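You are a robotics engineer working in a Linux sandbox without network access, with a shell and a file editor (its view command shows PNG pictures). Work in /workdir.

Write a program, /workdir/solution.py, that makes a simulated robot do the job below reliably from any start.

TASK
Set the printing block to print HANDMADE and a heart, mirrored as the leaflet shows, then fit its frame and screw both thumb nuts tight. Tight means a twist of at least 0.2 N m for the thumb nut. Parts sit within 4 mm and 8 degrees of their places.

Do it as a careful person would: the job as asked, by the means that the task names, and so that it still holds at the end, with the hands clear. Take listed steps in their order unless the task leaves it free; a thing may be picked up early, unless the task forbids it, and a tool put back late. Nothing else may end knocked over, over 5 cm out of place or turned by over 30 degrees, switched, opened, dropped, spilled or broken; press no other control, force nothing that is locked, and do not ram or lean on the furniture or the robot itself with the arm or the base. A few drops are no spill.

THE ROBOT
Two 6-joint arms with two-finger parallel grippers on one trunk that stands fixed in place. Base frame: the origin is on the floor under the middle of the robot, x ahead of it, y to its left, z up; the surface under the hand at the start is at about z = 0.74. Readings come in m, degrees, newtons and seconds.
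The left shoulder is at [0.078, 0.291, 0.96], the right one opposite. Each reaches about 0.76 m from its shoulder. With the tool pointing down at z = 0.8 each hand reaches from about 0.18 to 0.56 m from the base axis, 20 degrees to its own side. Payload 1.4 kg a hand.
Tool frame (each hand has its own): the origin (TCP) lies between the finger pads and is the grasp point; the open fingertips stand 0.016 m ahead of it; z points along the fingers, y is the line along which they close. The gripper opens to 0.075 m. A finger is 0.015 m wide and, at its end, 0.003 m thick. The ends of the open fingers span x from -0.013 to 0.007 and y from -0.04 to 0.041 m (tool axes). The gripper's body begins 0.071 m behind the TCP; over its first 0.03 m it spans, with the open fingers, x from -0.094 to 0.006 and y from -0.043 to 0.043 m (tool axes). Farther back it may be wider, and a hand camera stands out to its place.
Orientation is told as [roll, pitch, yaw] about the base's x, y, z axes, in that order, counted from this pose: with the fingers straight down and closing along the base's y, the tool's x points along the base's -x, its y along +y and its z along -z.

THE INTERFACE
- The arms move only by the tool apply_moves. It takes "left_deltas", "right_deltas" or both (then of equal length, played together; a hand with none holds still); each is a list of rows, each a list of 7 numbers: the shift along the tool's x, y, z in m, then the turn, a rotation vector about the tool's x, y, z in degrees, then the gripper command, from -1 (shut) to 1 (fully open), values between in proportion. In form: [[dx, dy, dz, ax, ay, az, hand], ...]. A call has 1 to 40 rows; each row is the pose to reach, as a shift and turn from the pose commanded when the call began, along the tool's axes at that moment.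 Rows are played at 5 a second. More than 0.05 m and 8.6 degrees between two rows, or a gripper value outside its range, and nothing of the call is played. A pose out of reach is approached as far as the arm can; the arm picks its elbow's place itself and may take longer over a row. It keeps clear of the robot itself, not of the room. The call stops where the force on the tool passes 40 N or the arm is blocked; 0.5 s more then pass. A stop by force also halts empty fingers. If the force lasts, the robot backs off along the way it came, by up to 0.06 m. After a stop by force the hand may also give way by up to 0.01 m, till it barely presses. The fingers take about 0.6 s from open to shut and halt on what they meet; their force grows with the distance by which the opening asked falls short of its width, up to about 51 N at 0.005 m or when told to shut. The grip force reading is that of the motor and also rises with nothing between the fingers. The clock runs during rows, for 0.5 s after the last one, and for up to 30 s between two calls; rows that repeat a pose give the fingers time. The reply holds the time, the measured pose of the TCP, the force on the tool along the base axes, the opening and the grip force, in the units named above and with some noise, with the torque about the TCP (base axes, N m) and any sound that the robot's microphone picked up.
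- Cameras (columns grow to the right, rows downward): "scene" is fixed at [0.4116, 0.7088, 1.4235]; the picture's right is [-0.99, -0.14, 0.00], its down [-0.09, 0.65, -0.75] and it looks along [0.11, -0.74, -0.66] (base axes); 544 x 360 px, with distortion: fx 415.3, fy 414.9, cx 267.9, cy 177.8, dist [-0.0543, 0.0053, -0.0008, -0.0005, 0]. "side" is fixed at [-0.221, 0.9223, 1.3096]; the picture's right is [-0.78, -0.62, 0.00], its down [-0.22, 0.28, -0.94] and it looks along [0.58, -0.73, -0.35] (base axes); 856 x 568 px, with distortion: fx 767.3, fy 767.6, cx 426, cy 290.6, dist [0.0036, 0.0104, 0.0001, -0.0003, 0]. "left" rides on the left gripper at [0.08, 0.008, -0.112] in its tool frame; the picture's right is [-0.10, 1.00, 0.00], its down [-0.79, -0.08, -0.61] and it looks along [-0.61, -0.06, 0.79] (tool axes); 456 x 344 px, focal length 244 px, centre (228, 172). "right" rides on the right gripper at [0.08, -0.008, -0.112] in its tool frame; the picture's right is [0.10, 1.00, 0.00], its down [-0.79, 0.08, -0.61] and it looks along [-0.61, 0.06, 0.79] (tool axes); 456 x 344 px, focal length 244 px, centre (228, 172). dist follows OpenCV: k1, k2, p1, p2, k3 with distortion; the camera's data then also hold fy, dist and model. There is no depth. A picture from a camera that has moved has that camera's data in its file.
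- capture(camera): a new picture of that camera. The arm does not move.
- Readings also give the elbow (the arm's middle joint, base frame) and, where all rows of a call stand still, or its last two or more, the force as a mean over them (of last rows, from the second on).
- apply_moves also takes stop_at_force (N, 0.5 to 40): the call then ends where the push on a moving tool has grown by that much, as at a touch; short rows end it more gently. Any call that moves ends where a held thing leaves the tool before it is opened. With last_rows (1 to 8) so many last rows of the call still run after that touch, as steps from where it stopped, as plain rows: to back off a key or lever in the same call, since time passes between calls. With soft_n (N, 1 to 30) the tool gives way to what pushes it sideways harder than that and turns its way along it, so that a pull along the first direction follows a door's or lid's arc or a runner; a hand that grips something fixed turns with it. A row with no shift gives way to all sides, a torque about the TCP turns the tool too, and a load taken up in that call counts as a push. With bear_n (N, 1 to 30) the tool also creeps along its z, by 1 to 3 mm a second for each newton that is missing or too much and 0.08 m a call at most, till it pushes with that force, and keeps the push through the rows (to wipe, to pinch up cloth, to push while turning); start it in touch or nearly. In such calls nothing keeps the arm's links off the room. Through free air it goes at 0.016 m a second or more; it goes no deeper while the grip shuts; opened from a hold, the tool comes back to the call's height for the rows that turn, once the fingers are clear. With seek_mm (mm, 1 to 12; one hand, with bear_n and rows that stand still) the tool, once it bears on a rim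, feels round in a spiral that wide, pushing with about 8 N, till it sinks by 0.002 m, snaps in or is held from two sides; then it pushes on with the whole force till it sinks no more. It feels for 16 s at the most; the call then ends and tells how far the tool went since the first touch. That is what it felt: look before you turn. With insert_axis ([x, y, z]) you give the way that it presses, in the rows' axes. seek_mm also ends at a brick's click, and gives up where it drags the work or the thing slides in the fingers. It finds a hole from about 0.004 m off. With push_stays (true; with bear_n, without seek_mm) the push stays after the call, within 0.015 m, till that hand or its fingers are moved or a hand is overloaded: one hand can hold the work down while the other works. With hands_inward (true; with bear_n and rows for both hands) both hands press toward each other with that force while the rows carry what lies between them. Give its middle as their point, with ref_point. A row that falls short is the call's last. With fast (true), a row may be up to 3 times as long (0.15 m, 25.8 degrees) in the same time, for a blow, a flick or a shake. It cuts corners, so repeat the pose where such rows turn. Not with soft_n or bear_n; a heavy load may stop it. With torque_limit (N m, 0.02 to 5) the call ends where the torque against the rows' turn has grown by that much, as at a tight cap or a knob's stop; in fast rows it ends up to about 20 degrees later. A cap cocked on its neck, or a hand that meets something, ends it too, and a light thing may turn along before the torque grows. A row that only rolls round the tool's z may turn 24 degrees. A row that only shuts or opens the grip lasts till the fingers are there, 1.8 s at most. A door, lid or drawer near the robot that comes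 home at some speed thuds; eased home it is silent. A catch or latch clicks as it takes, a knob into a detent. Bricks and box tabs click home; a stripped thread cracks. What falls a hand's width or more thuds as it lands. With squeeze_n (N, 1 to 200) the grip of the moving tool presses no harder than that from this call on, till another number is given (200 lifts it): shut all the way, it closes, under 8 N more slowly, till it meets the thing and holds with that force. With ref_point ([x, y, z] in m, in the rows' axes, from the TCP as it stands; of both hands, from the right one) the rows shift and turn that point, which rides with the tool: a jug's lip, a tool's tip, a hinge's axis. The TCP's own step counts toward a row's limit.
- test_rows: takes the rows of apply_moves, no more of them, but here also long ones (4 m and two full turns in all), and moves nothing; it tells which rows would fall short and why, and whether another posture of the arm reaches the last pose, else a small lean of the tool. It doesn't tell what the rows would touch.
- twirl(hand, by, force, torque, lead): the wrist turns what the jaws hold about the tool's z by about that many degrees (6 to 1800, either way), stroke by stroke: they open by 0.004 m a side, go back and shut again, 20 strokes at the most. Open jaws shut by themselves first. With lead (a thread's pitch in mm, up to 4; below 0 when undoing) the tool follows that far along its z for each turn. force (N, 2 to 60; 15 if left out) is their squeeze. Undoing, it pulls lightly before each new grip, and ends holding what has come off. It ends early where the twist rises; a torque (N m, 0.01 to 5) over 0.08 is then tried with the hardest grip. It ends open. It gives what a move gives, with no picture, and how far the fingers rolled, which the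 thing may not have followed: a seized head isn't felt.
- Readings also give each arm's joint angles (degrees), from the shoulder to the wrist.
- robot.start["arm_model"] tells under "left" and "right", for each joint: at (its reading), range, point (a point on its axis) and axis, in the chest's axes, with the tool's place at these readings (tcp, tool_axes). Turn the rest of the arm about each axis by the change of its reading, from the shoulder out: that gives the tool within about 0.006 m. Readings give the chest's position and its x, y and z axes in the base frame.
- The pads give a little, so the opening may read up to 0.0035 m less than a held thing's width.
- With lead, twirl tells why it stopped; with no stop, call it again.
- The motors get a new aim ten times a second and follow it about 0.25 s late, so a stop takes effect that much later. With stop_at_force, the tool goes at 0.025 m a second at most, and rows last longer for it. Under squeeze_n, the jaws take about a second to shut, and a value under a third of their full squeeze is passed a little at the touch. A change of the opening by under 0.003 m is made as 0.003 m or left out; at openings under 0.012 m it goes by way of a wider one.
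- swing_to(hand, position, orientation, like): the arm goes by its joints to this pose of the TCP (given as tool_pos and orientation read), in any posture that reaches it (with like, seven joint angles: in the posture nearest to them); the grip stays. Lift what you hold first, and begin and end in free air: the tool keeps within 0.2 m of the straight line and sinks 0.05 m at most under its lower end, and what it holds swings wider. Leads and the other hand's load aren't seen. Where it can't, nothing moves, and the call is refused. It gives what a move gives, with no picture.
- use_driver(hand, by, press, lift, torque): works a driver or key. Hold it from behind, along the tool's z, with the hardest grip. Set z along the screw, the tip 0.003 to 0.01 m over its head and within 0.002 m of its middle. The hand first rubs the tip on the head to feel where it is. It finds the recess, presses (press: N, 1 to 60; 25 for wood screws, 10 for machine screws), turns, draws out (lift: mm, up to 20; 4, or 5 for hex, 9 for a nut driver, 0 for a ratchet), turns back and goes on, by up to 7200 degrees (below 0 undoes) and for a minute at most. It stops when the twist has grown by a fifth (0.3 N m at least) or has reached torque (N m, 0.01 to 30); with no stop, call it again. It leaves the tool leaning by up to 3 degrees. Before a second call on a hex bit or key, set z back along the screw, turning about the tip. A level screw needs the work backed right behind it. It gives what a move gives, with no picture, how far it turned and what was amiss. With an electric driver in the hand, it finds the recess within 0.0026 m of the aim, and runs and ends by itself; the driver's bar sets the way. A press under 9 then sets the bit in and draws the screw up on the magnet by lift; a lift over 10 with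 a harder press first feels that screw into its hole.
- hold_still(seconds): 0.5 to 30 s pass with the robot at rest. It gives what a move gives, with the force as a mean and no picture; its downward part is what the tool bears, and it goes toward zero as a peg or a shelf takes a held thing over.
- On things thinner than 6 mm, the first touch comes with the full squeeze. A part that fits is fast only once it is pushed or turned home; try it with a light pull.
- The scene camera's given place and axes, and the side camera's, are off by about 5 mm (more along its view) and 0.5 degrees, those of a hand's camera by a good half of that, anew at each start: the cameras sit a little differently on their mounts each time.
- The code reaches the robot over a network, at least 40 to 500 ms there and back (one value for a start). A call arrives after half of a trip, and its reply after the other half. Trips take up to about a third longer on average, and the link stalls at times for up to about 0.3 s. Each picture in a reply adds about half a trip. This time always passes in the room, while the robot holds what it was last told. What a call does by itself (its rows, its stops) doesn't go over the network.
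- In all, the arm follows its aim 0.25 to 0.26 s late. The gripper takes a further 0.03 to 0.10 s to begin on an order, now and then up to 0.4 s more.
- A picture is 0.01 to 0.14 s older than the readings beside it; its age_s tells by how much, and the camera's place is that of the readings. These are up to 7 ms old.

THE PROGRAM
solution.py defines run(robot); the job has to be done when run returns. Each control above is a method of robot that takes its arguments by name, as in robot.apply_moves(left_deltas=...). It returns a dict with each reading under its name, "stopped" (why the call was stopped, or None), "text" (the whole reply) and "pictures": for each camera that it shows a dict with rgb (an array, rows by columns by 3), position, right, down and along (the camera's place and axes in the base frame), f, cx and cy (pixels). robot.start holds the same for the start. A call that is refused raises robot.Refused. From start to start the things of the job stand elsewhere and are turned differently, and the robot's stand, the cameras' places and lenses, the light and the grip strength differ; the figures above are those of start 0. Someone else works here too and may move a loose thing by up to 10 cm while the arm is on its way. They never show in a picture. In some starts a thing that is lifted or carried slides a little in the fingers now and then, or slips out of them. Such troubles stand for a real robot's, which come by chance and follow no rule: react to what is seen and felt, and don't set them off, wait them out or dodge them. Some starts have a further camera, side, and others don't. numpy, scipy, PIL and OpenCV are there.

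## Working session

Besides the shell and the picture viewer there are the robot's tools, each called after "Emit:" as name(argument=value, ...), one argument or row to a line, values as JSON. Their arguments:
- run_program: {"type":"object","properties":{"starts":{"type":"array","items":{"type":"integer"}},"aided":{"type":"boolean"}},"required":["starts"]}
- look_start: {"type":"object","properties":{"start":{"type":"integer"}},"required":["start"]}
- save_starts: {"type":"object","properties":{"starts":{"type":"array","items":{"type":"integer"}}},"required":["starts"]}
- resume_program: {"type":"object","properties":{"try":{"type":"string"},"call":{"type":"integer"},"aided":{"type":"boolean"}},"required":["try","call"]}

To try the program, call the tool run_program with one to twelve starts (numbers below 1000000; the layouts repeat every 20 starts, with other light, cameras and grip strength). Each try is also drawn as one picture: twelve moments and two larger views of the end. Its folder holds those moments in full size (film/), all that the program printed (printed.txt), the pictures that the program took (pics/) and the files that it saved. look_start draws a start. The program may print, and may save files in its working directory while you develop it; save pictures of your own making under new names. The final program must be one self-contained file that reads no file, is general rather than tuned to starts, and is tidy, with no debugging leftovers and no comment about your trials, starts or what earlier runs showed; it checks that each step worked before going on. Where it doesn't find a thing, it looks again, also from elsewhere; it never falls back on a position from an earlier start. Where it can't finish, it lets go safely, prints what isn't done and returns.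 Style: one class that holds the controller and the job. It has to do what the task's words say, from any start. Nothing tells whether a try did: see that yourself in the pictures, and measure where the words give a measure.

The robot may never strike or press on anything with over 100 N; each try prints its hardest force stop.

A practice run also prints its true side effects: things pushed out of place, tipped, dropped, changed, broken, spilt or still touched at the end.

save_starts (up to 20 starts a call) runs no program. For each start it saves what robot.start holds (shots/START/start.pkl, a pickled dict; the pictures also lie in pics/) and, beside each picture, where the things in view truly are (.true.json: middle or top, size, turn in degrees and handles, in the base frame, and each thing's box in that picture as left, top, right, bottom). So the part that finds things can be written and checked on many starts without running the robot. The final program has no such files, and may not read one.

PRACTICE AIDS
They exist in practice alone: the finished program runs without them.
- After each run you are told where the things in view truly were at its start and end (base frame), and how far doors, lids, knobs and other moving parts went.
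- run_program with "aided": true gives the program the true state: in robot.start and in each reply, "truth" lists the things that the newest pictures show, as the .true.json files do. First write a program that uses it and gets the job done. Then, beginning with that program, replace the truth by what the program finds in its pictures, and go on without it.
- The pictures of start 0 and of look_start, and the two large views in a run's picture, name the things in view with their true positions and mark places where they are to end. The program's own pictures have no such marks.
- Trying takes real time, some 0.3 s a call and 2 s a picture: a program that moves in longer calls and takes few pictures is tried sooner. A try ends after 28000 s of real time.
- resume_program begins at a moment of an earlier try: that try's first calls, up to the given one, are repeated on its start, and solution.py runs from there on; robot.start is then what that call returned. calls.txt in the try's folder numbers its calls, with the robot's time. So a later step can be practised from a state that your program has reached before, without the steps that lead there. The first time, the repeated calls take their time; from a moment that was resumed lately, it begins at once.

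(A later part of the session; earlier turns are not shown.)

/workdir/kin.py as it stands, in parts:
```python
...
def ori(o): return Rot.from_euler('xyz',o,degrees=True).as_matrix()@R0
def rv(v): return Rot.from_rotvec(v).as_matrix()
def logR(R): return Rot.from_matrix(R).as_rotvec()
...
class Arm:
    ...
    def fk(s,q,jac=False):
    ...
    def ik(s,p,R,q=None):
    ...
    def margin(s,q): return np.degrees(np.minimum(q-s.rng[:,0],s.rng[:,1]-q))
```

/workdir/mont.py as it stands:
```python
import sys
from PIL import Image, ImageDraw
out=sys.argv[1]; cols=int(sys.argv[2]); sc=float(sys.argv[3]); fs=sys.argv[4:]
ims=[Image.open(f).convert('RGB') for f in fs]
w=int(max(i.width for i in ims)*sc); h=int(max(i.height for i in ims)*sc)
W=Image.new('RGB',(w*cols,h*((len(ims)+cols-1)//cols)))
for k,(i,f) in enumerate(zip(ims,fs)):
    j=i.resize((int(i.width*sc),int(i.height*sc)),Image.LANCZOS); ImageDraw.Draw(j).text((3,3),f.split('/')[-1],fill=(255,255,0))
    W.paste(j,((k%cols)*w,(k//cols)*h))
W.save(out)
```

```bash
cd /workdir; cat > exlib.py <<'E'
def tool(psi,lean=0,out=0):
    return rv(np.radians([0,-out,0]))@ori([0,0,psi])@rv(np.radians([0,lean,0]))
U=[0,1,3,4,5,6]
class Ex:
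    def __init__(s,robot):
        s.r=robot; st=robot.start; s.st=st; s.last=st
        s.A={h:Arm(st,h) for h in('left','right')}
        s.cmd={h:(np.array(st[h+'_tool_pos']),ori(st[h+'_orientation'])) for h in s.A}
        s.g={h:1. for h in s.A}; s.log=[]
    def q(s,h): return np.radians(np.array(s.last[h+'_joint angles'])[U])
    def qc(s,h): return s.A[h].ik(*s.cmd[h],s.q(h))[0]
    def play(s,h,poses,g=None,tag='',**kw):
        if g is not None: s.g[h]=g
        p0,Ra=s.cmd[h]
        rows=[[float(v) for v in np.r_[Ra.T@(p-p0),np.degrees(logR(Ra.T@R)),s.g[h]]] for p,R in poses]
        r=s.r.apply_moves(**{h+'_deltas':rows},**kw); s.cmd[h]=poses[-1]; s.last=r
        if r['stopped'] or 'reach' in r['text']: print(tag,'!!',r['stopped'],[l for l in r['text'].split('\n') if ':' not in l[:24] or 'reach' in l])
        s.log.append(dict(kind='move',h=h,tag=tag,cmd=s.cmd[h],r=r)); return r
    def goq(s,h,q,hold=1,**kw):
        q0=s.qc(h); A=s.A[h]; d=np.linalg.norm(A.fk(q)[0]-s.cmd[h][0])
        n=int(max(d/0.025,np.degrees(np.abs(q-q0)).sum()/7)+1)
        P=[A.fk(q0+(q-q0)*k/n) for k in range(1,n+1)]
        P+= [P[-1]]*hold
        while len(P)>20: s.play(h,P[:18],**kw); P=P[18:]
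        return s.play(h,P,**kw)
    def go(s,h,p,R,hold=1,step=0.025,**kw):
        p=np.array(p,float); p0,Ra=s.cmd[h]; w=logR(R@Ra.T)
        n=int(max(np.linalg.norm(p-p0)/step,np.degrees(np.linalg.norm(w))/8)+1)
        P=[(p0+(p-p0)*k/n,rv(w*k/n)@Ra) for k in range(1,n+1)]+[(p,R)]*hold
        while len(P)>40: s.play(h,P[:38],**kw); P=P[38:]
        return s.play(h,P,**kw)
    def goj(s,h,p,R,**kw):
        q,e=s.A[h].ik(np.array(p,float),R)
        if e>1e-4 or s.A[h].margin(q).min()<1: print('unreachable',p,np.degrees(q).round()); return None
        return s.goq(h,q,**kw)
    def cap(s,c,tag=''):
        r=s.r.capture(camera=c); s.log.append(dict(kind='pic',h=c,tag=tag,pic=r['pictures'][c],truth=r.get('truth'),r=s.last,cmd=s.cmd.get(c))); return r['pictures'][c]
    def save(s): pickle.dump(dict(log=s.log,start=s.st),open('log.pkl','wb'))
E
cat > ex2.py <<'E'
def run(robot):
    x=Ex(robot); T={t['name']:t for t in robot.start['truth']}; H=np.array(T['type holder']['centre']); H[2]=0
    h='left'
    x.goj(h,H+[-0.08,0.1,0.87],tool(0)); x.cap(h)
    x.goj(h,H+[-0.02,0.1,0.85],tool(-45)); x.cap(h)
    x.goj(h,H+[0,0.04,0.825],tool(-90,-10)); x.cap(h)
    q0=x.qc(h)
    for j in range(6):
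        amp=[1.2,1.2,2,3,3,3][j]
        for k,a in enumerate([1,.75,.5,.25,0,-.25,-.5,-.75,-1,-.75,-.5,-.25,0,.25,.5,.75,1,0]):
            q=q0.copy(); q[j]+=np.radians(a*amp); x.goq(h,q,hold=2,tag=f'st{j}')
            if k in (0,4,8,12,16): x.cap(h,f'st{j}')
    for p,R in [([0,0.0,0.83],tool(-90,-20)),([0,-0.06,0.82],tool(-90,-30)),([0,0.06,0.82],tool(-90,0)),([0,0.11,0.82],tool(-90,0)),([-0.03,0.11,0.83],tool(-45,0)),([-0.01,0.11,0.82],tool(0,0)),
                ([0.0,0.06,0.83],tool(0,-15)),([0.0,0.0,0.83],tool(0,-25)),([0.06,0.0,0.83],tool(0,-35)),([0.13,0.0,0.82],tool(0,-35)),([0.13,0.09,0.82],tool(0,-35)),([0.16,0.09,0.83],tool(0,-45)),
                ([0.0,0.09,0.84],tool(45,0)),([0.0,0.06,0.83],tool(90,0)),([0.0,0.0,0.84],tool(90,15)),([0.13,0.0,0.82],tool(90,20,20)),([0.0,0.15,0.83],tool(90,0)),([0.01,0.23,0.82],tool(90,0)),([0.01,0.3,0.81],tool(90,-20)),
                ([0.04,0.22,0.84],tool(0,-10)),([0.08,0.22,0.82],tool(0,-30)),([0.14,0.22,0.80],tool(0,-40)),([0.0,0.15,0.86],tool(-45,-10)),([0.01,0.13,0.82],tool(-90,-10)),([0.01,0.1,0.815],tool(-90,-30)),([-0.06,0.1,0.80],tool(-90,-30)),([-0.06,0.1,0.86],tool(-90,0))]:
        x.goj(h,H+p,R); x.cap(h,'tour')
    x.goj(h,[0.28,0.4,0.92],tool(0))
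    for g in (1,0.5,0,-0.5,-1,1):
        x.play(h,[x.cmd[h]]*3,g=g); x.cap(h,'grip')
    h='right'
    for p,R in [([-0.05,-0.2,0.88],tool(0)),([0,-0.2,0.83],tool(0)),([0.05,-0.2,0.82],tool(0,-20)),([0.12,-0.2,0.82],tool(0,-35)),([0.02,-0.15,0.85],tool(45,-10)),([0.01,-0.13,0.82],tool(90,-10)),([0.01,-0.1,0.815],tool(90,-30)),([-0.06,-0.1,0.805],tool(90,-30)),([0,-0.03,0.82],tool(90,-30)),([-0.03,-0.11,0.85],tool(45,-5)),([-0.02,-0.11,0.83],tool(0,-5)),([-0.02,-0.15,0.85],tool(-45,0)),([0.01,-0.185,0.82],tool(-90,0)),([0.01,-0.25,0.82],tool(-90,0))]:
        x.goj(h,H+p,R); x.cap(h,'tour')
    x.goj(h,[0.28,-0.4,0.92],tool(0))
    for g in (1,0.5,0,-0.5,-1,1):
        x.play(h,[x.cmd[h]]*3,g=g); x.cap(h,'grip')
    x.save()
E
cat kin.py exlib.py ex2.py > solution.py
```

```text
(no output)
```

Emit:
run_program(
  starts=[0,8],
  aided=true,
)

```text
start 0: the program ran to its end; ended at 348 s after 256 calls; force stops 0; side effects: none; picture: runs/004_start0/film.png
truly, at the start (base frame, m): type holder middle [0.478, 0.076, 0.768], turned -89.0 degrees; letter h block middle [0.561, -0.107, 0.766], turned -83.0 degrees; letter a block middle [0.484, 0.322, 0.766], turned -87.0 degrees; letter n block middle [0.555, 0.263, 0.766], turned -92.0 degrees; letter d block middle [0.415, 0.26, 0.766], turned -85.0 degrees; letter m block middle [0.491, -0.108, 0.766], turned -93.0 degrees; letter a block middle [0.492, -0.168, 0.766], turned -86.0 degrees; letter d block middle [0.562, -0.167, 0.766], turned 88.0 degrees; letter e block middle [0.421, -0.11, 0.766], turned 94.0 degrees; heart block middle [0.485, 0.262, 0.766], turned 91.0 degrees; locking frame middle [0.613, 0.079, 0.763], turned -89.0 degrees; thumb nut middle [0.404, 0.119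, 0.754], turned -89.0 degrees; thumb nut middle [0.406, 0.031, 0.754], turned -89.0 degrees; letter t block middle [0.414, 0.32, 0.766], turned -95.0 degrees; printing project board middle [0.523, 0.077, 0.751], turned -89.0 degrees; letter k block middle [0.422, -0.17, 0.766], turned -89.0 degrees
truly, at the end (base frame, m): type holder middle [0.478, 0.076, 0.768], turned -89.0 degrees; letter h block middle [0.561, -0.107, 0.766], turned -83.0 degrees; letter a block middle [0.484, 0.322, 0.766], turned -87.0 degrees; letter n block middle [0.555, 0.263, 0.766], turned -92.0 degrees; letter d block middle [0.415, 0.26, 0.766], turned -85.0 degrees; letter m block middle [0.491, -0.108, 0.766], turned -93.0 degrees; letter a block middle [0.492, -0.168, 0.766], turned -86.0 degrees; letter d block middle [0.562, -0.167, 0.766], turned 88.0 degrees; letter e block middle [0.421, -0.11, 0.766], turned 94.0 degrees; heart block middle [0.485, 0.262, 0.766], turned 91.0 degrees; locking frame middle [0.613, 0.079, 0.763], turned -89.0 degrees; thumb nut middle [0.425, 0.175, 0.754], turned -103.0 degrees; thumb nut middle [0.406, 0.031, 0.754], turned -89.0 degrees; letter t block middle [0.414, 0.32, 0.766], turned -95.0 degrees; letter k block middle [0.422, -0.17, 0.766], turned -89.0 degrees; letter l block middle [0.554, 0.323, 0.766], turned -84.0 degrees

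start 8: the program ran to its end; ended at 296 s after 257 calls; force stops 0; side effects: none; picture: runs/004_start8/film.png
truly, at the start (base frame, m): type holder middle [0.488, 0.079, 0.768], turned -88.0 degrees; letter h block middle [0.575, -0.103, 0.766], turned -82.0 degrees; letter a block middle [0.488, 0.324, 0.766], turned -86.0 degrees; letter n block middle [0.56, 0.267, 0.766], turned -91.0 degrees; letter d block middle [0.42, 0.261, 0.766], turned -84.0 degrees; letter m block middle [0.505, -0.106, 0.766], turned -92.0 degrees; letter a block middle [0.508, -0.166, 0.766], turned -85.0 degrees; letter d block middle [0.578, -0.163, 0.766], turned 89.0 degrees; letter e block middle [0.436, -0.109, 0.766], turned 95.0 degrees; heart block middle [0.49, 0.264, 0.766], turned 92.0 degrees; locking frame middle [0.623, 0.084, 0.763], turned -88.0 degrees; thumb nut middle [0.413, 0.119, 0.754], turned -88.0 degrees; thumb nut middle [0.417, 0.032, 0.754], turned -88.0 degrees; letter t block middle [0.418, 0.321, 0.766], turned -94.0 degrees; letter k block middle [0.438, -0.169, 0.766], turned -88.0 degrees; letter l block middle [0.558, 0.327, 0.766], turned -83.0 degrees
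truly, at the end (base frame, m): type holder middle [0.488, 0.079, 0.768], turned -88.0 degrees; letter h block middle [0.575, -0.103, 0.766], turned -82.0 degrees; letter a block middle [0.488, 0.324, 0.766], turned -86.0 degrees; letter n block middle [0.56, 0.267, 0.766], turned -91.0 degrees; letter d block middle [0.42, 0.261, 0.766], turned -84.0 degrees; letter m block middle [0.505, -0.106, 0.766], turned -92.0 degrees; letter a block middle [0.508, -0.166, 0.766], turned -85.0 degrees; letter d block middle [0.578, -0.163, 0.766], turned 89.0 degrees; letter e block middle [0.436, -0.109, 0.766], turned 95.0 degrees; heart block middle [0.49, 0.264, 0.766], turned 92.0 degrees; locking frame middle [0.623, 0.084, 0.763], turned -88.0 degrees; thumb nut middle [0.413, 0.119, 0.754], turned -88.0 degrees; thumb nut middle [0.417, 0.032, 0.754], turned -88.0 degrees; letter t block middle [0.418, 0.321, 0.766], turned -94.0 degrees; letter k block middle [0.438, -0.169, 0.766], turned -88.0 degrees; letter l block middle [0.558, 0.327, 0.766], turned -83.0 degrees
```

```bash
cd /workdir; cat runs/004_start0/printed.txt; python3 - <<'E'
from kin import *
np.set_printoptions(precision=2,suppress=True,linewidth=200)
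U=[0,1,3,4,5,6]
for run in ('004_start0','004_start8'):
    D=pickle.load(open(f'runs/{run}/log.pkl','rb')); st=D['start']; A=Arm(st,'left')
    last=None
    for i,e in enumerate(D['log']):
        if e['kind']=='pic':
            n=[t['centre'] for t in e['truth'] if t['name']=='thumb nut' and t['centre'][1]>0.1]
            if n and n!=last: print('nut',i,n,e['r']['clock'],e['r']['left_tool_pos']); last=n
    for j in range(6):
        print('joint',j)
        o=[];o2=[];o3=[];q0=None
        for e in D['log']:
            if e['kind']=='move' and e['tag']==f'st{j}':
                r=e['r']; qm=np.radians(np.array(r['left_joint angles'])[U])
                qc=A.ik(*e['cmd'],qm)[0]
                q,_=A.ik(np.array(r['left_tool_pos']),ori(r['left_orientation']),qm)
                J=A.fk(q,True)[2]; tau=J.T@np.r_[r['left_contact_force'],r['left_ft_torque']]
                if q0 is None: q0=qc.copy()
                o.append(np.degrees(qc-q0)[j]); o2.append(np.degrees(q-q0)[j]); o3.append(tau[j])
        print(np.array(o)); print(np.array(o2)); print(np.array(o3))
E
```

```text
nut 1 [[0.404, 0.119, 0.754]] 2.9 [0.3961, 0.1748, 0.869]
nut 196 [[0.425, 0.175, 0.754]] 254.1 [0.4182, 0.1769, 0.799]
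joint 0
[ 0.  -0.3 -0.6 -0.9 -1.2 -1.5 -1.8 -2.1 -2.4 -2.1 -1.8 -1.5 -1.2 -0.9 -0.6 -0.3 -0.  -1.2]
[ 0.06 -0.24 -0.48 -0.87 -1.21 -1.3  -1.88 -2.07 -2.25 -2.05 -1.79 -1.54 -1.3  -0.86 -0.6  -0.42 -0.17 -1.16]
[-0.34  0.33 -0.05  0.18  0.88  0.04  0.51  0.27  0.4   0.15 -0.43 -0.13 -0.4   0.1  -0.41  0.26 -0.22 -0.07]
joint 1
[ 0.  -0.3 -0.6 -0.9 -1.2 -1.5 -1.8 -2.1 -2.4 -2.1 -1.8 -1.5 -1.2 -0.9 -0.6 -0.3 -0.  -1.2]
[-0.09 -0.11 -0.16 -0.71 -0.77 -0.94 -1.58 -1.64 -2.04 -2.05 -1.93 -1.9  -1.34 -1.14 -0.8  -0.51 -0.28 -0.61]
[-0.77  0.37  0.98 -0.74  1.11  1.05 -0.47  1.22 -0.6  -0.93  0.15 -0.14 -0.79  1.04  0.6   0.2   0.53  1.62]
joint 2
[ 0.  -0.5 -1.  -1.5 -2.  -2.5 -3.  -3.5 -4.  -3.5 -3.  -2.5 -2.  -1.5 -1.  -0.5  0.  -2. ]
[-0.25 -0.33 -1.02 -1.79 -1.73 -2.59 -2.99 -3.8  -4.26 -3.89 -3.32 -2.78 -2.75 -1.74 -1.57 -0.81 -0.66 -2.81]
[-1.25 -1.85 -2.37  1.29 -0.54  0.01 -0.02  1.71 -1.69 -1.36 -1.42  1.79 -0.87  1.    0.55 -2.04 -1.05  2.41]
joint 3
[ 0.   -0.75 -1.5  -2.25 -3.   -3.75 -4.5  -5.25 -6.   -5.25 -4.5  -3.75 -3.   -2.25 -1.5  -0.75  0.   -3.  ]
[ 0.06  0.09 -0.77 -1.47 -2.2  -3.07 -4.1  -4.54 -5.48 -5.47 -4.83 -3.69 -3.54 -2.4  -1.51 -0.79 -0.38 -2.77]
[-0.47  1.88 -0.76 -0.46 -0.89  0.67 -1.59  0.88 -0.61 -1.69  1.02  0.69 -1.64 -0.73 -0.91  0.96  0.34 -0.77]
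joint 4
[ 0.   -0.75 -1.5  -2.25 -3.   -3.75 -4.5  -5.25 -6.   -5.25 -4.5  -3.75 -3.   -2.25 -1.5  -0.75 -0.   -3.  ]
[-0.44 -0.58 -1.33 -1.96 -2.72 -3.39 -4.02 -4.83 -5.5  -5.5  -4.96 -4.33 -3.31 -2.86 -1.88 -1.3  -0.22 -2.72]
[-0.07  0.14 -0.01  0.04 -0.09 -0.07 -0.03  0.    0.09  0.   -0.07  0.   -0.11 -0.23 -0.03 -0.14  0.08 -0.03]
joint 5
[ 0.   -0.75 -1.5  -2.25 -3.   -3.75 -4.5  -5.25 -6.   -5.25 -4.5  -3.75 -3.   -2.25 -1.5  -0.75 -0.   -3.  ]
[-0.12 -0.34 -0.87 -1.72 -2.29 -3.39 -3.97 -4.64 -5.51 -5.47 -4.94 -4.29 -3.59 -2.85 -1.81 -1.21 -0.59 -2.69]
[-0.18  0.08  0.   -0.12 -0.09 -0.16 -0.18 -0.22  0.18 -0.24 -0.32 -0.3  -0.01 -0.14  0.06 -0.24 -0.22  0.19]
nut 2 [[0.413, 0.119, 0.754]] 6.6 [0.4068, 0.1794, 0.8712]
joint 0
[ 0.  -0.3 -0.6 -0.9 -1.2 -1.5 -1.8 -2.1 -2.4 -2.1 -1.8 -1.5 -1.2 -0.9 -0.6 -0.3  0.  -1.2]
[-0.27 -0.43 -0.71 -1.05 -1.33 -1.55 -1.81 -2.2  -2.39 -2.22 -1.99 -1.7  -1.16 -0.98 -0.63 -0.34 -0.25 -1.06]
[-0.19  0.07  0.16  0.13 -0.29 -0.46  0.17  0.5   0.06 -0.    0.19 -0.53 -0.33  0.17 -0.11 -0.11 -0.24  0.33]
joint 1
[ 0.  -0.3 -0.6 -0.9 -1.2 -1.5 -1.8 -2.1 -2.4 -2.1 -1.8 -1.5 -1.2 -0.9 -0.6 -0.3 -0.  -1.2]
[-0.26 -0.36 -0.32 -0.73 -0.8  -1.22 -1.24 -1.76 -2.4  -2.3  -2.27 -1.99 -1.61 -1.24 -1.25 -0.68 -0.34 -1.18]
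[ 0.87 -0.08  1.58  0.44  0.4   1.07  0.9  -0.43 -0.52  1.06 -1.07  0.14  1.19  0.84 -0.8   0.81  1.13 -0.61]
joint 2
[ 0.  -0.5 -1.  -1.5 -2.  -2.5 -3.  -3.5 -4.  -3.5 -3.  -2.5 -2.  -1.5 -1.  -0.5 -0.  -2. ]
[ 0.23 -0.59 -0.86 -1.47 -2.21 -2.48 -3.04 -3.72 -4.13 -3.42 -3.42 -2.   -1.83 -1.57 -0.79 -0.33  0.22 -1.69]
[-1.99  1.69 -1.74 -1.4   1.55  0.02  1.47  1.85  1.64  0.57  1.37 -2.04  0.27 -1.42  0.78  1.07  0.72  1.26]
joint 3
[ 0.   -0.75 -1.5  -2.25 -3.   -3.75 -4.5  -5.25 -6.   -5.25 -4.5  -3.75 -3.   -2.25 -1.5  -0.75  0.   -3.  ]
[-0.49 -0.65 -0.91 -1.7  -2.62 -2.93 -4.47 -4.71 -5.28 -5.55 -4.93 -3.97 -3.78 -2.77 -1.71 -1.16 -0.22 -2.83]
[-1.9  -0.62 -0.6   1.09  0.93  1.16 -1.08  1.08 -0.14 -0.92  0.85  0.83 -1.54  0.04  1.11  1.2   0.54 -0.96]
joint 4
[ 0.   -0.75 -1.5  -2.25 -3.   -3.75 -4.5  -5.25 -6.   -5.25 -4.5  -3.75 -3.   -2.25 -1.5  -0.75 -0.   -3.  ]
[-0.3  -0.45 -0.94 -1.75 -2.42 -3.17 -4.01 -4.55 -5.53 -5.38 -4.87 -4.3  -3.53 -2.78 -2.02 -1.26 -0.49 -2.59]
[-0.08  0.08  0.06  0.06  0.23  0.12  0.2   0.02  0.09 -0.19 -0.14 -0.33 -0.2   0.1  -0.09  0.03 -0.08  0.15]
joint 5
[ 0.   -0.75 -1.5  -2.25 -3.   -3.75 -4.5  -5.25 -6.   -5.25 -4.5  -3.75 -3.   -2.25 -1.5  -0.75  0.   -3.  ]
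[-0.34 -0.37 -0.86 -1.71 -2.58 -2.92 -3.98 -4.63 -5.54 -5.56 -5.05 -4.51 -3.41 -3.04 -1.89 -1.36 -0.65 -2.51]
[-0.29  0.02  0.28 -0.08  0.14 -0.04  0.15  0.17  0.12 -0.22 -0.1  -0.11 -0.18 -0.21  0.01  0.1  -0.1   0.16]
```

```bash
cd /workdir; python3 - <<'E'
from kin import *
np.set_printoptions(precision=2,suppress=True,linewidth=200)
U=[0,1,3,4,5,6]
for run in ('004_start8',):
    D=pickle.load(open(f'runs/{run}/log.pkl','rb')); st=D['start']; A=Arm(st,'left')
    q0=None
    for e in D['log']:
        if e['kind']=='move' and e['tag'] in('st0','st1','st5'):
            r=e['r']; qm=np.radians(np.array(r['left_joint angles'])[U])
            qc=A.ik(*e['cmd'],qm)[0]
            q,_=A.ik(np.array(r['left_tool_pos']),ori(r['left_orientation']),qm)
            J=A.fk(q,True)[2]; tau=J.T@np.r_[r['left_contact_force'],r['left_ft_torque']]
            if q0 is None: q0=qc.copy()
            print(e['tag'],r['clock'],np.degrees(q-qc),(np.array(r['left_tool_pos'])-e['cmd'][0])*1000,tau)
    print(r['text'])
E
P=runs/004_start8/pics; ls $P/*.png | wc -l; ls $P/*.png | tail -58 | xargs -n1 basename | tr '\n' ' '
```

```text
st0 14.4 [-0.27 -0.17 -0.17 -0.13  0.33  0.39] [2.68 2.12 2.1 ] [-0.19  0.47  1.37  1.15  0.1   0.26]
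st0 15.7 [-0.13 -0.13 -0.19 -0.14  0.32  0.34] [2.3 1.  1.9] [ 0.07  0.52  1.99  1.79 -0.03  0.36]
st0 16.9 [-0.11 -0.05 -0.26  0.05  0.34 -0.07] [2.02 1.17 1.6 ] [ 0.16 -0.76 -0.56 -0.15 -0.02  0.06]
st0 18.1 [-0.15 -0.1   0.11 -0.06  0.35 -0.04] [0.85 2.14 0.4 ] [ 0.13  1.21  1.88  1.29 -0.02  0.24]
st0 19.2 [-0.13 -0.12  0.19 -0.16  0.26 -0.01] [0.7 1.7 0.2] [-0.29  0.91  1.5   1.07  0.14  0.17]
st0 20.6 [-0.05 -0.07 -0.04  0.02  0.26 -0.03] [0.76 0.96 0.8 ] [-0.46  1.07  1.96  1.46  0.14  0.26]
st0 21.8 [-0.01 -0.08  0.1   0.02  0.31 -0.02] [0.03 1.11 0.3 ] [ 0.17 -0.5  -0.36 -0.09 -0.05  0.  ]
st0 22.9 [-0.1  -0.09  0.01 -0.02  0.27  0.02] [0.81 1.36 0.7 ] [ 0.5   0.56  1.75  1.52 -0.14  0.28]
st0 24.2 [ 0.01 -0.07 -0.07 -0.06  0.31  0.04] [1.  0.5 0.9] [ 0.06 -0.1  -0.38 -0.35  0.03 -0.02]
st0 25.5 [-0.12  0.03 -0.21  0.08  0.26 -0.01] [1.31 1.36 0.7 ] [-0.    1.02  2.25  1.79  0.02  0.3 ]
st0 26.7 [-0.19 -0.09  0.03 -0.08  0.18  0.04] [1.13 1.71 0.6 ] [ 0.19 -1.17 -1.36 -0.75  0.   -0.14]
st0 27.9 [-0.2  -0.09  0.18 -0.    0.18 -0.01] [0.16 2.26 0.  ] [-0.53 -0.67 -1.65 -1.33  0.32 -0.24]
st0 29.1 [ 0.04 -0.06  0.11 -0.02  0.32  0.04] [-0.1  0.7  0.1] [-0.33  0.81  1.46  1.07  0.13  0.17]
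st0 30.4 [-0.08 -0.11  0.19 -0.09  0.23  0.02] [0.15 1.34 0.1 ] [ 0.17  0.57  0.56  0.25 -0.03  0.05]
st0 31.6 [-0.03 -0.04 -0.08  0.02  0.26 -0.02] [0.82 0.77 0.7 ] [-0.11  0.89  1.87  1.46  0.05  0.27]
st0 32.8 [-0.04 -0.08 -0.   -0.02  0.27  0.07] [0.7 0.9 0.7] [-0.11  0.54  0.87  0.59  0.02  0.1 ]
st0 34.0 [-0.25 -0.15  0.13 -0.12  0.17 -0.02] [1.18 2.22 0.6 ] [-0.24 -0.25 -0.55 -0.41  0.14 -0.07]
st0 35.3 [ 0.14 -0.12  0.56 -0.1   0.28 -0.02] [-2.2  0.7 -1.4] [ 0.33 -0.85 -1.61 -1.17 -0.08 -0.18]
st1 36.5 [ 0.   -0.26  0.17 -0.22  0.26 -0.03] [0.96 0.38 1.38] [-0.2   0.87  2.29  1.89  0.13  0.31]
st1 37.8 [ 0.06 -0.06  0.24 -0.21  0.26  0.02] [-0.12  0.4  -0.54] [ 0.41 -0.08 -0.26 -0.22 -0.13 -0.05]
st1 39.0 [ 0.09  0.28 -0.09 -0.02  0.3   0.07] [-0.09  0.2  -1.75] [-0.07  1.58  1.82  0.99 -0.    0.15]
st1 40.2 [ 0.14  0.17  0.38 -0.07  0.3   0.02] [-2.05  0.7  -2.87] [ 0.1   0.44 -0.08 -0.33 -0.08 -0.03]
st1 41.4 [ 0.16  0.4  -0.22  0.07  0.33  0.02] [-0.2 -0.3 -2.1] [ 0.3   0.4   0.46  0.22 -0.11  0.03]
st1 42.7 [0.16 0.28 0.1  0.04 0.28 0.04] [-1.44  0.09 -2.53] [-0.53  1.07  0.73  0.15  0.15 -0.02]
st1 43.9 [0.17 0.56 0.04 0.02 0.32 0.06] [-1.66  0.28 -4.46] [-0.17  0.9  -0.   -0.53  0.06 -0.1 ]
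st1 45.1 [0.16 0.34 0.05 0.1  0.3  0.02] [-1.48  0.26 -2.8 ] [-0.27 -0.43 -2.24 -2.09  0.15 -0.36]
st1 46.3 [ 0.15 -0.    0.63 -0.27  0.28 -0.02] [-2.08  0.54 -2.64] [-0.3  -0.52 -2.11 -1.89  0.11 -0.27]
st1 47.6 [ 0.13 -0.2   0.39 -0.35  0.27  0.  ] [-0.18 -0.24  0.  ] [-0.43  1.06  1.94  1.4   0.12  0.18]
st1 48.8 [ 0.14 -0.47  0.5  -0.28  0.27 -0.03] [-0.46 -0.12  1.54] [-0.19 -1.07 -0.97 -0.38  0.08 -0.06]
st1 50.0 [ 0.06 -0.49  0.44 -0.32  0.19 -0.03] [ 0.16 -0.01  1.97] [ 0.16  0.14  1.28  1.23 -0.02  0.23]
st1 51.2 [ 0.15 -0.41  0.45 -0.36  0.26  0.  ] [-0.1 -0.5  1.3] [-0.03  1.19  2.49  1.9  -0.05  0.3 ]
st1 52.5 [ 0.05 -0.34  0.26 -0.32  0.27  0.07] [0.85 0.   1.63] [0.06 0.84 2.25 1.89 0.   0.33]
st1 53.7 [ 0.15 -0.65  0.5  -0.33  0.28  0.03] [ 0.11 -0.5   2.95] [-0.14 -0.8  -0.32  0.14  0.08  0.04]
st1 54.9 [-0.02 -0.38  0.34 -0.24  0.16 -0.01] [0.38 0.5  1.56] [ 0.36  0.81  2.08  1.72 -0.12  0.35]
st1 56.1 [-0.01 -0.34  0.27 -0.26  0.26  0.06] [0.76 0.58 1.58] [ 0.36  1.13  2.61  2.09 -0.15  0.36]
st1 57.4 [ 0.01  0.02  0.37 -0.17  0.23 -0.03] [-0.9  1.1 -1.7] [ 0.03 -0.61 -2.   -1.74  0.01 -0.27]
st5 125.0 [ 0.14 -0.21  0.64 -0.14  0.51 -0.34] [-1.7   1.36 -1.01] [ 0.12 -0.68 -1.88 -1.57  0.02 -0.29]
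st5 126.3 [ 0.02 -0.18  0.65 -0.13  0.37  0.38] [-2.17  1.94 -1.31] [-0.11  0.62  0.32 -0.01  0.05  0.02]
st5 127.5 [ 0.06 -0.21  0.34 -0.2   0.48  0.64] [-0.55  1.02  0.3 ] [ 0.19  1.47  1.92  1.19 -0.11  0.28]
st5 128.7 [-0.08 -0.17  0.32 -0.14  0.32  0.54] [-0.42  1.8  -0.  ] [ 0.2  -0.49 -1.   -0.75 -0.02 -0.08]
st5 129.9 [-0.1  -0.12  0.07 -0.11  0.3   0.42] [0.7 1.4 0.7] [-0.04  0.35  0.68  0.5   0.05  0.14]
st5 131.2 [ 0.06 -0.2   0.2  -0.16  0.4   0.83] [-0.28  0.6   0.8 ] [-0.35 -0.45 -0.71 -0.49  0.14 -0.04]
st5 132.4 [ 0.09 -0.09 -0.02  0.03  0.36  0.52] [-0.05  0.21  0.9 ] [-0.39  0.66  0.98  0.65  0.13  0.15]
st5 133.6 [-0.07 -0.09 -0.01 -0.02  0.26  0.62] [0.37 1.13 0.79] [ 0.2   0.09  0.69  0.67 -0.03  0.17]
st5 134.8 [ 0.09 -0.01 -0.24  0.03  0.4   0.46] [ 0.9  -0.04  1.19] [-0.39 -0.18  0.33  0.43  0.16  0.12]
st5 136.1 [-0.09 -0.13  0.22 -0.03  0.29 -0.31] [0.17 1.73 0.09] [-0.18 -0.45 -1.31 -1.1   0.12 -0.22]
st5 137.3 [-0.1  -0.17  0.17 -0.14  0.27 -0.55] [1.15 1.41 0.7 ] [ 0.55 -0.03 -0.4  -0.42 -0.13 -0.1 ]
st5 138.5 [-0.05 -0.22  0.3  -0.22  0.27 -0.76] [0.92 1.2  0.5 ] [-0.03 -0.57 -0.68 -0.35  0.12 -0.11]
st5 139.7 [-0.04 -0.03 -0.11  0.02  0.27 -0.41] [1.3 0.8 0.8] [-0.69 -0.58 -0.99 -0.72  0.35 -0.18]
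st5 141.0 [-0.12  0.01  0.06  0.06  0.27 -0.79] [ 0.78  1.9  -0.3 ] [ 0.1  -0.71 -1.34 -0.99  0.05 -0.21]
st5 142.2 [-0.05  0.05  0.01  0.07  0.27 -0.39] [ 0.35  1.32 -0.4 ] [0.08 0.41 0.5  0.28 0.   0.01]
st5 143.4 [-0.11  0.08 -0.01  0.07  0.26 -0.61] [ 0.73  1.74 -0.51] [ 0.33  0.41  0.84  0.65 -0.09  0.1 ]
st5 144.6 [-0.07 -0.    0.22  0.04  0.31 -0.65] [-0.1   1.96 -0.81] [-0.34  0.1  -0.31 -0.38  0.18 -0.1 ]
st5 145.9 [ 0.03 -0.02  0.24 -0.04  0.36  0.49] [-1.   1.2 -0.8] [-0.31  0.59  0.98  0.68  0.09  0.16]
clock: 145.9
left_tool_pos: [0.487, 0.1202, 0.8242]
left_orientation: [-0.1, -9.6, -89.5]
left_contact_force: [-2.4, 1.6, -0.5]
left_mean force: [-1.42, -0.08, -1.25]
left_ft_torque: [0.0, -0.02, 0.06]
left_opening: 0.0749
left_grip_force: 0.0
left_joint angles: [24.6, 49.4, 0.0, 68.6, 57.9, 81.2, -64.7]
left_elbow: [0.261, 0.208, 1.132]
right_tool_pos: [0.2853, -0.4214, 0.9709]
right_orientation: [-0.4, 0.4, -0.5]
right_contact_force: [-0.5, -0.2, 0.0]
right_mean force: [-0.13, 0.24, -0.12]
right_ft_torque: [0.0, 0.0, -0.01]
right_opening: 0.0749
right_grip_force: 0.1
right_joint angles: [-24.0, 5.4, 0.0, 101.1, 73.8, 90.5, -23.5]
right_elbow: [0.101, -0.3181, 1.223]
left joints allow a turn about the tool's z of: [50.0, -190.0]
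chest position: [0.0001, 0.0, 0.9601]
chest axes: [[1.0, 0.0, 0.0], [0.0, 1.0, 0.0], [0.0, 0.0, 1.0]]
90
144_left.png 150_left.png 156_left.png 161_left.png 167_left.png 170_left.png 173_left.png 175_left.png 177_left.png 179_left.png 182_left.png 184_left.png 186_left.png 188_left.png 191_left.png 193_left.png 195_left.png 198_left.png 200_left.png 202_left.png 204_left.png 207_left.png 209_left.png 211_left.png 214_left.png 217_left.png 219_left.png 221_left.png 223_left.png 225_left.png 228_left.png 230_left.png 235_left.png 237_left.png 239_left.png 241_left.png 243_left.png 245_left.png 249_right.png 251_right.png 253_right.png 255_right.png 258_right.png 260_right.png 262_right.png 264_right.png 266_right.png 269_right.png 271_right.png 273_right.png 275_right.png 277_right.png 282_right.png 284_right.png 286_right.png 288_right.png 290_right.png 292_right.png 
```

```bash
cd /workdir; P=runs/004_start8/pics; python3 mont.py tmp/a.png 5 0.9 $(ls $P/*.png | tail -53 | head -27); python3 mont.py tmp/b.png 5 0.9 $(ls $P/*.png | tail -26)
```

```text
(no output)
```

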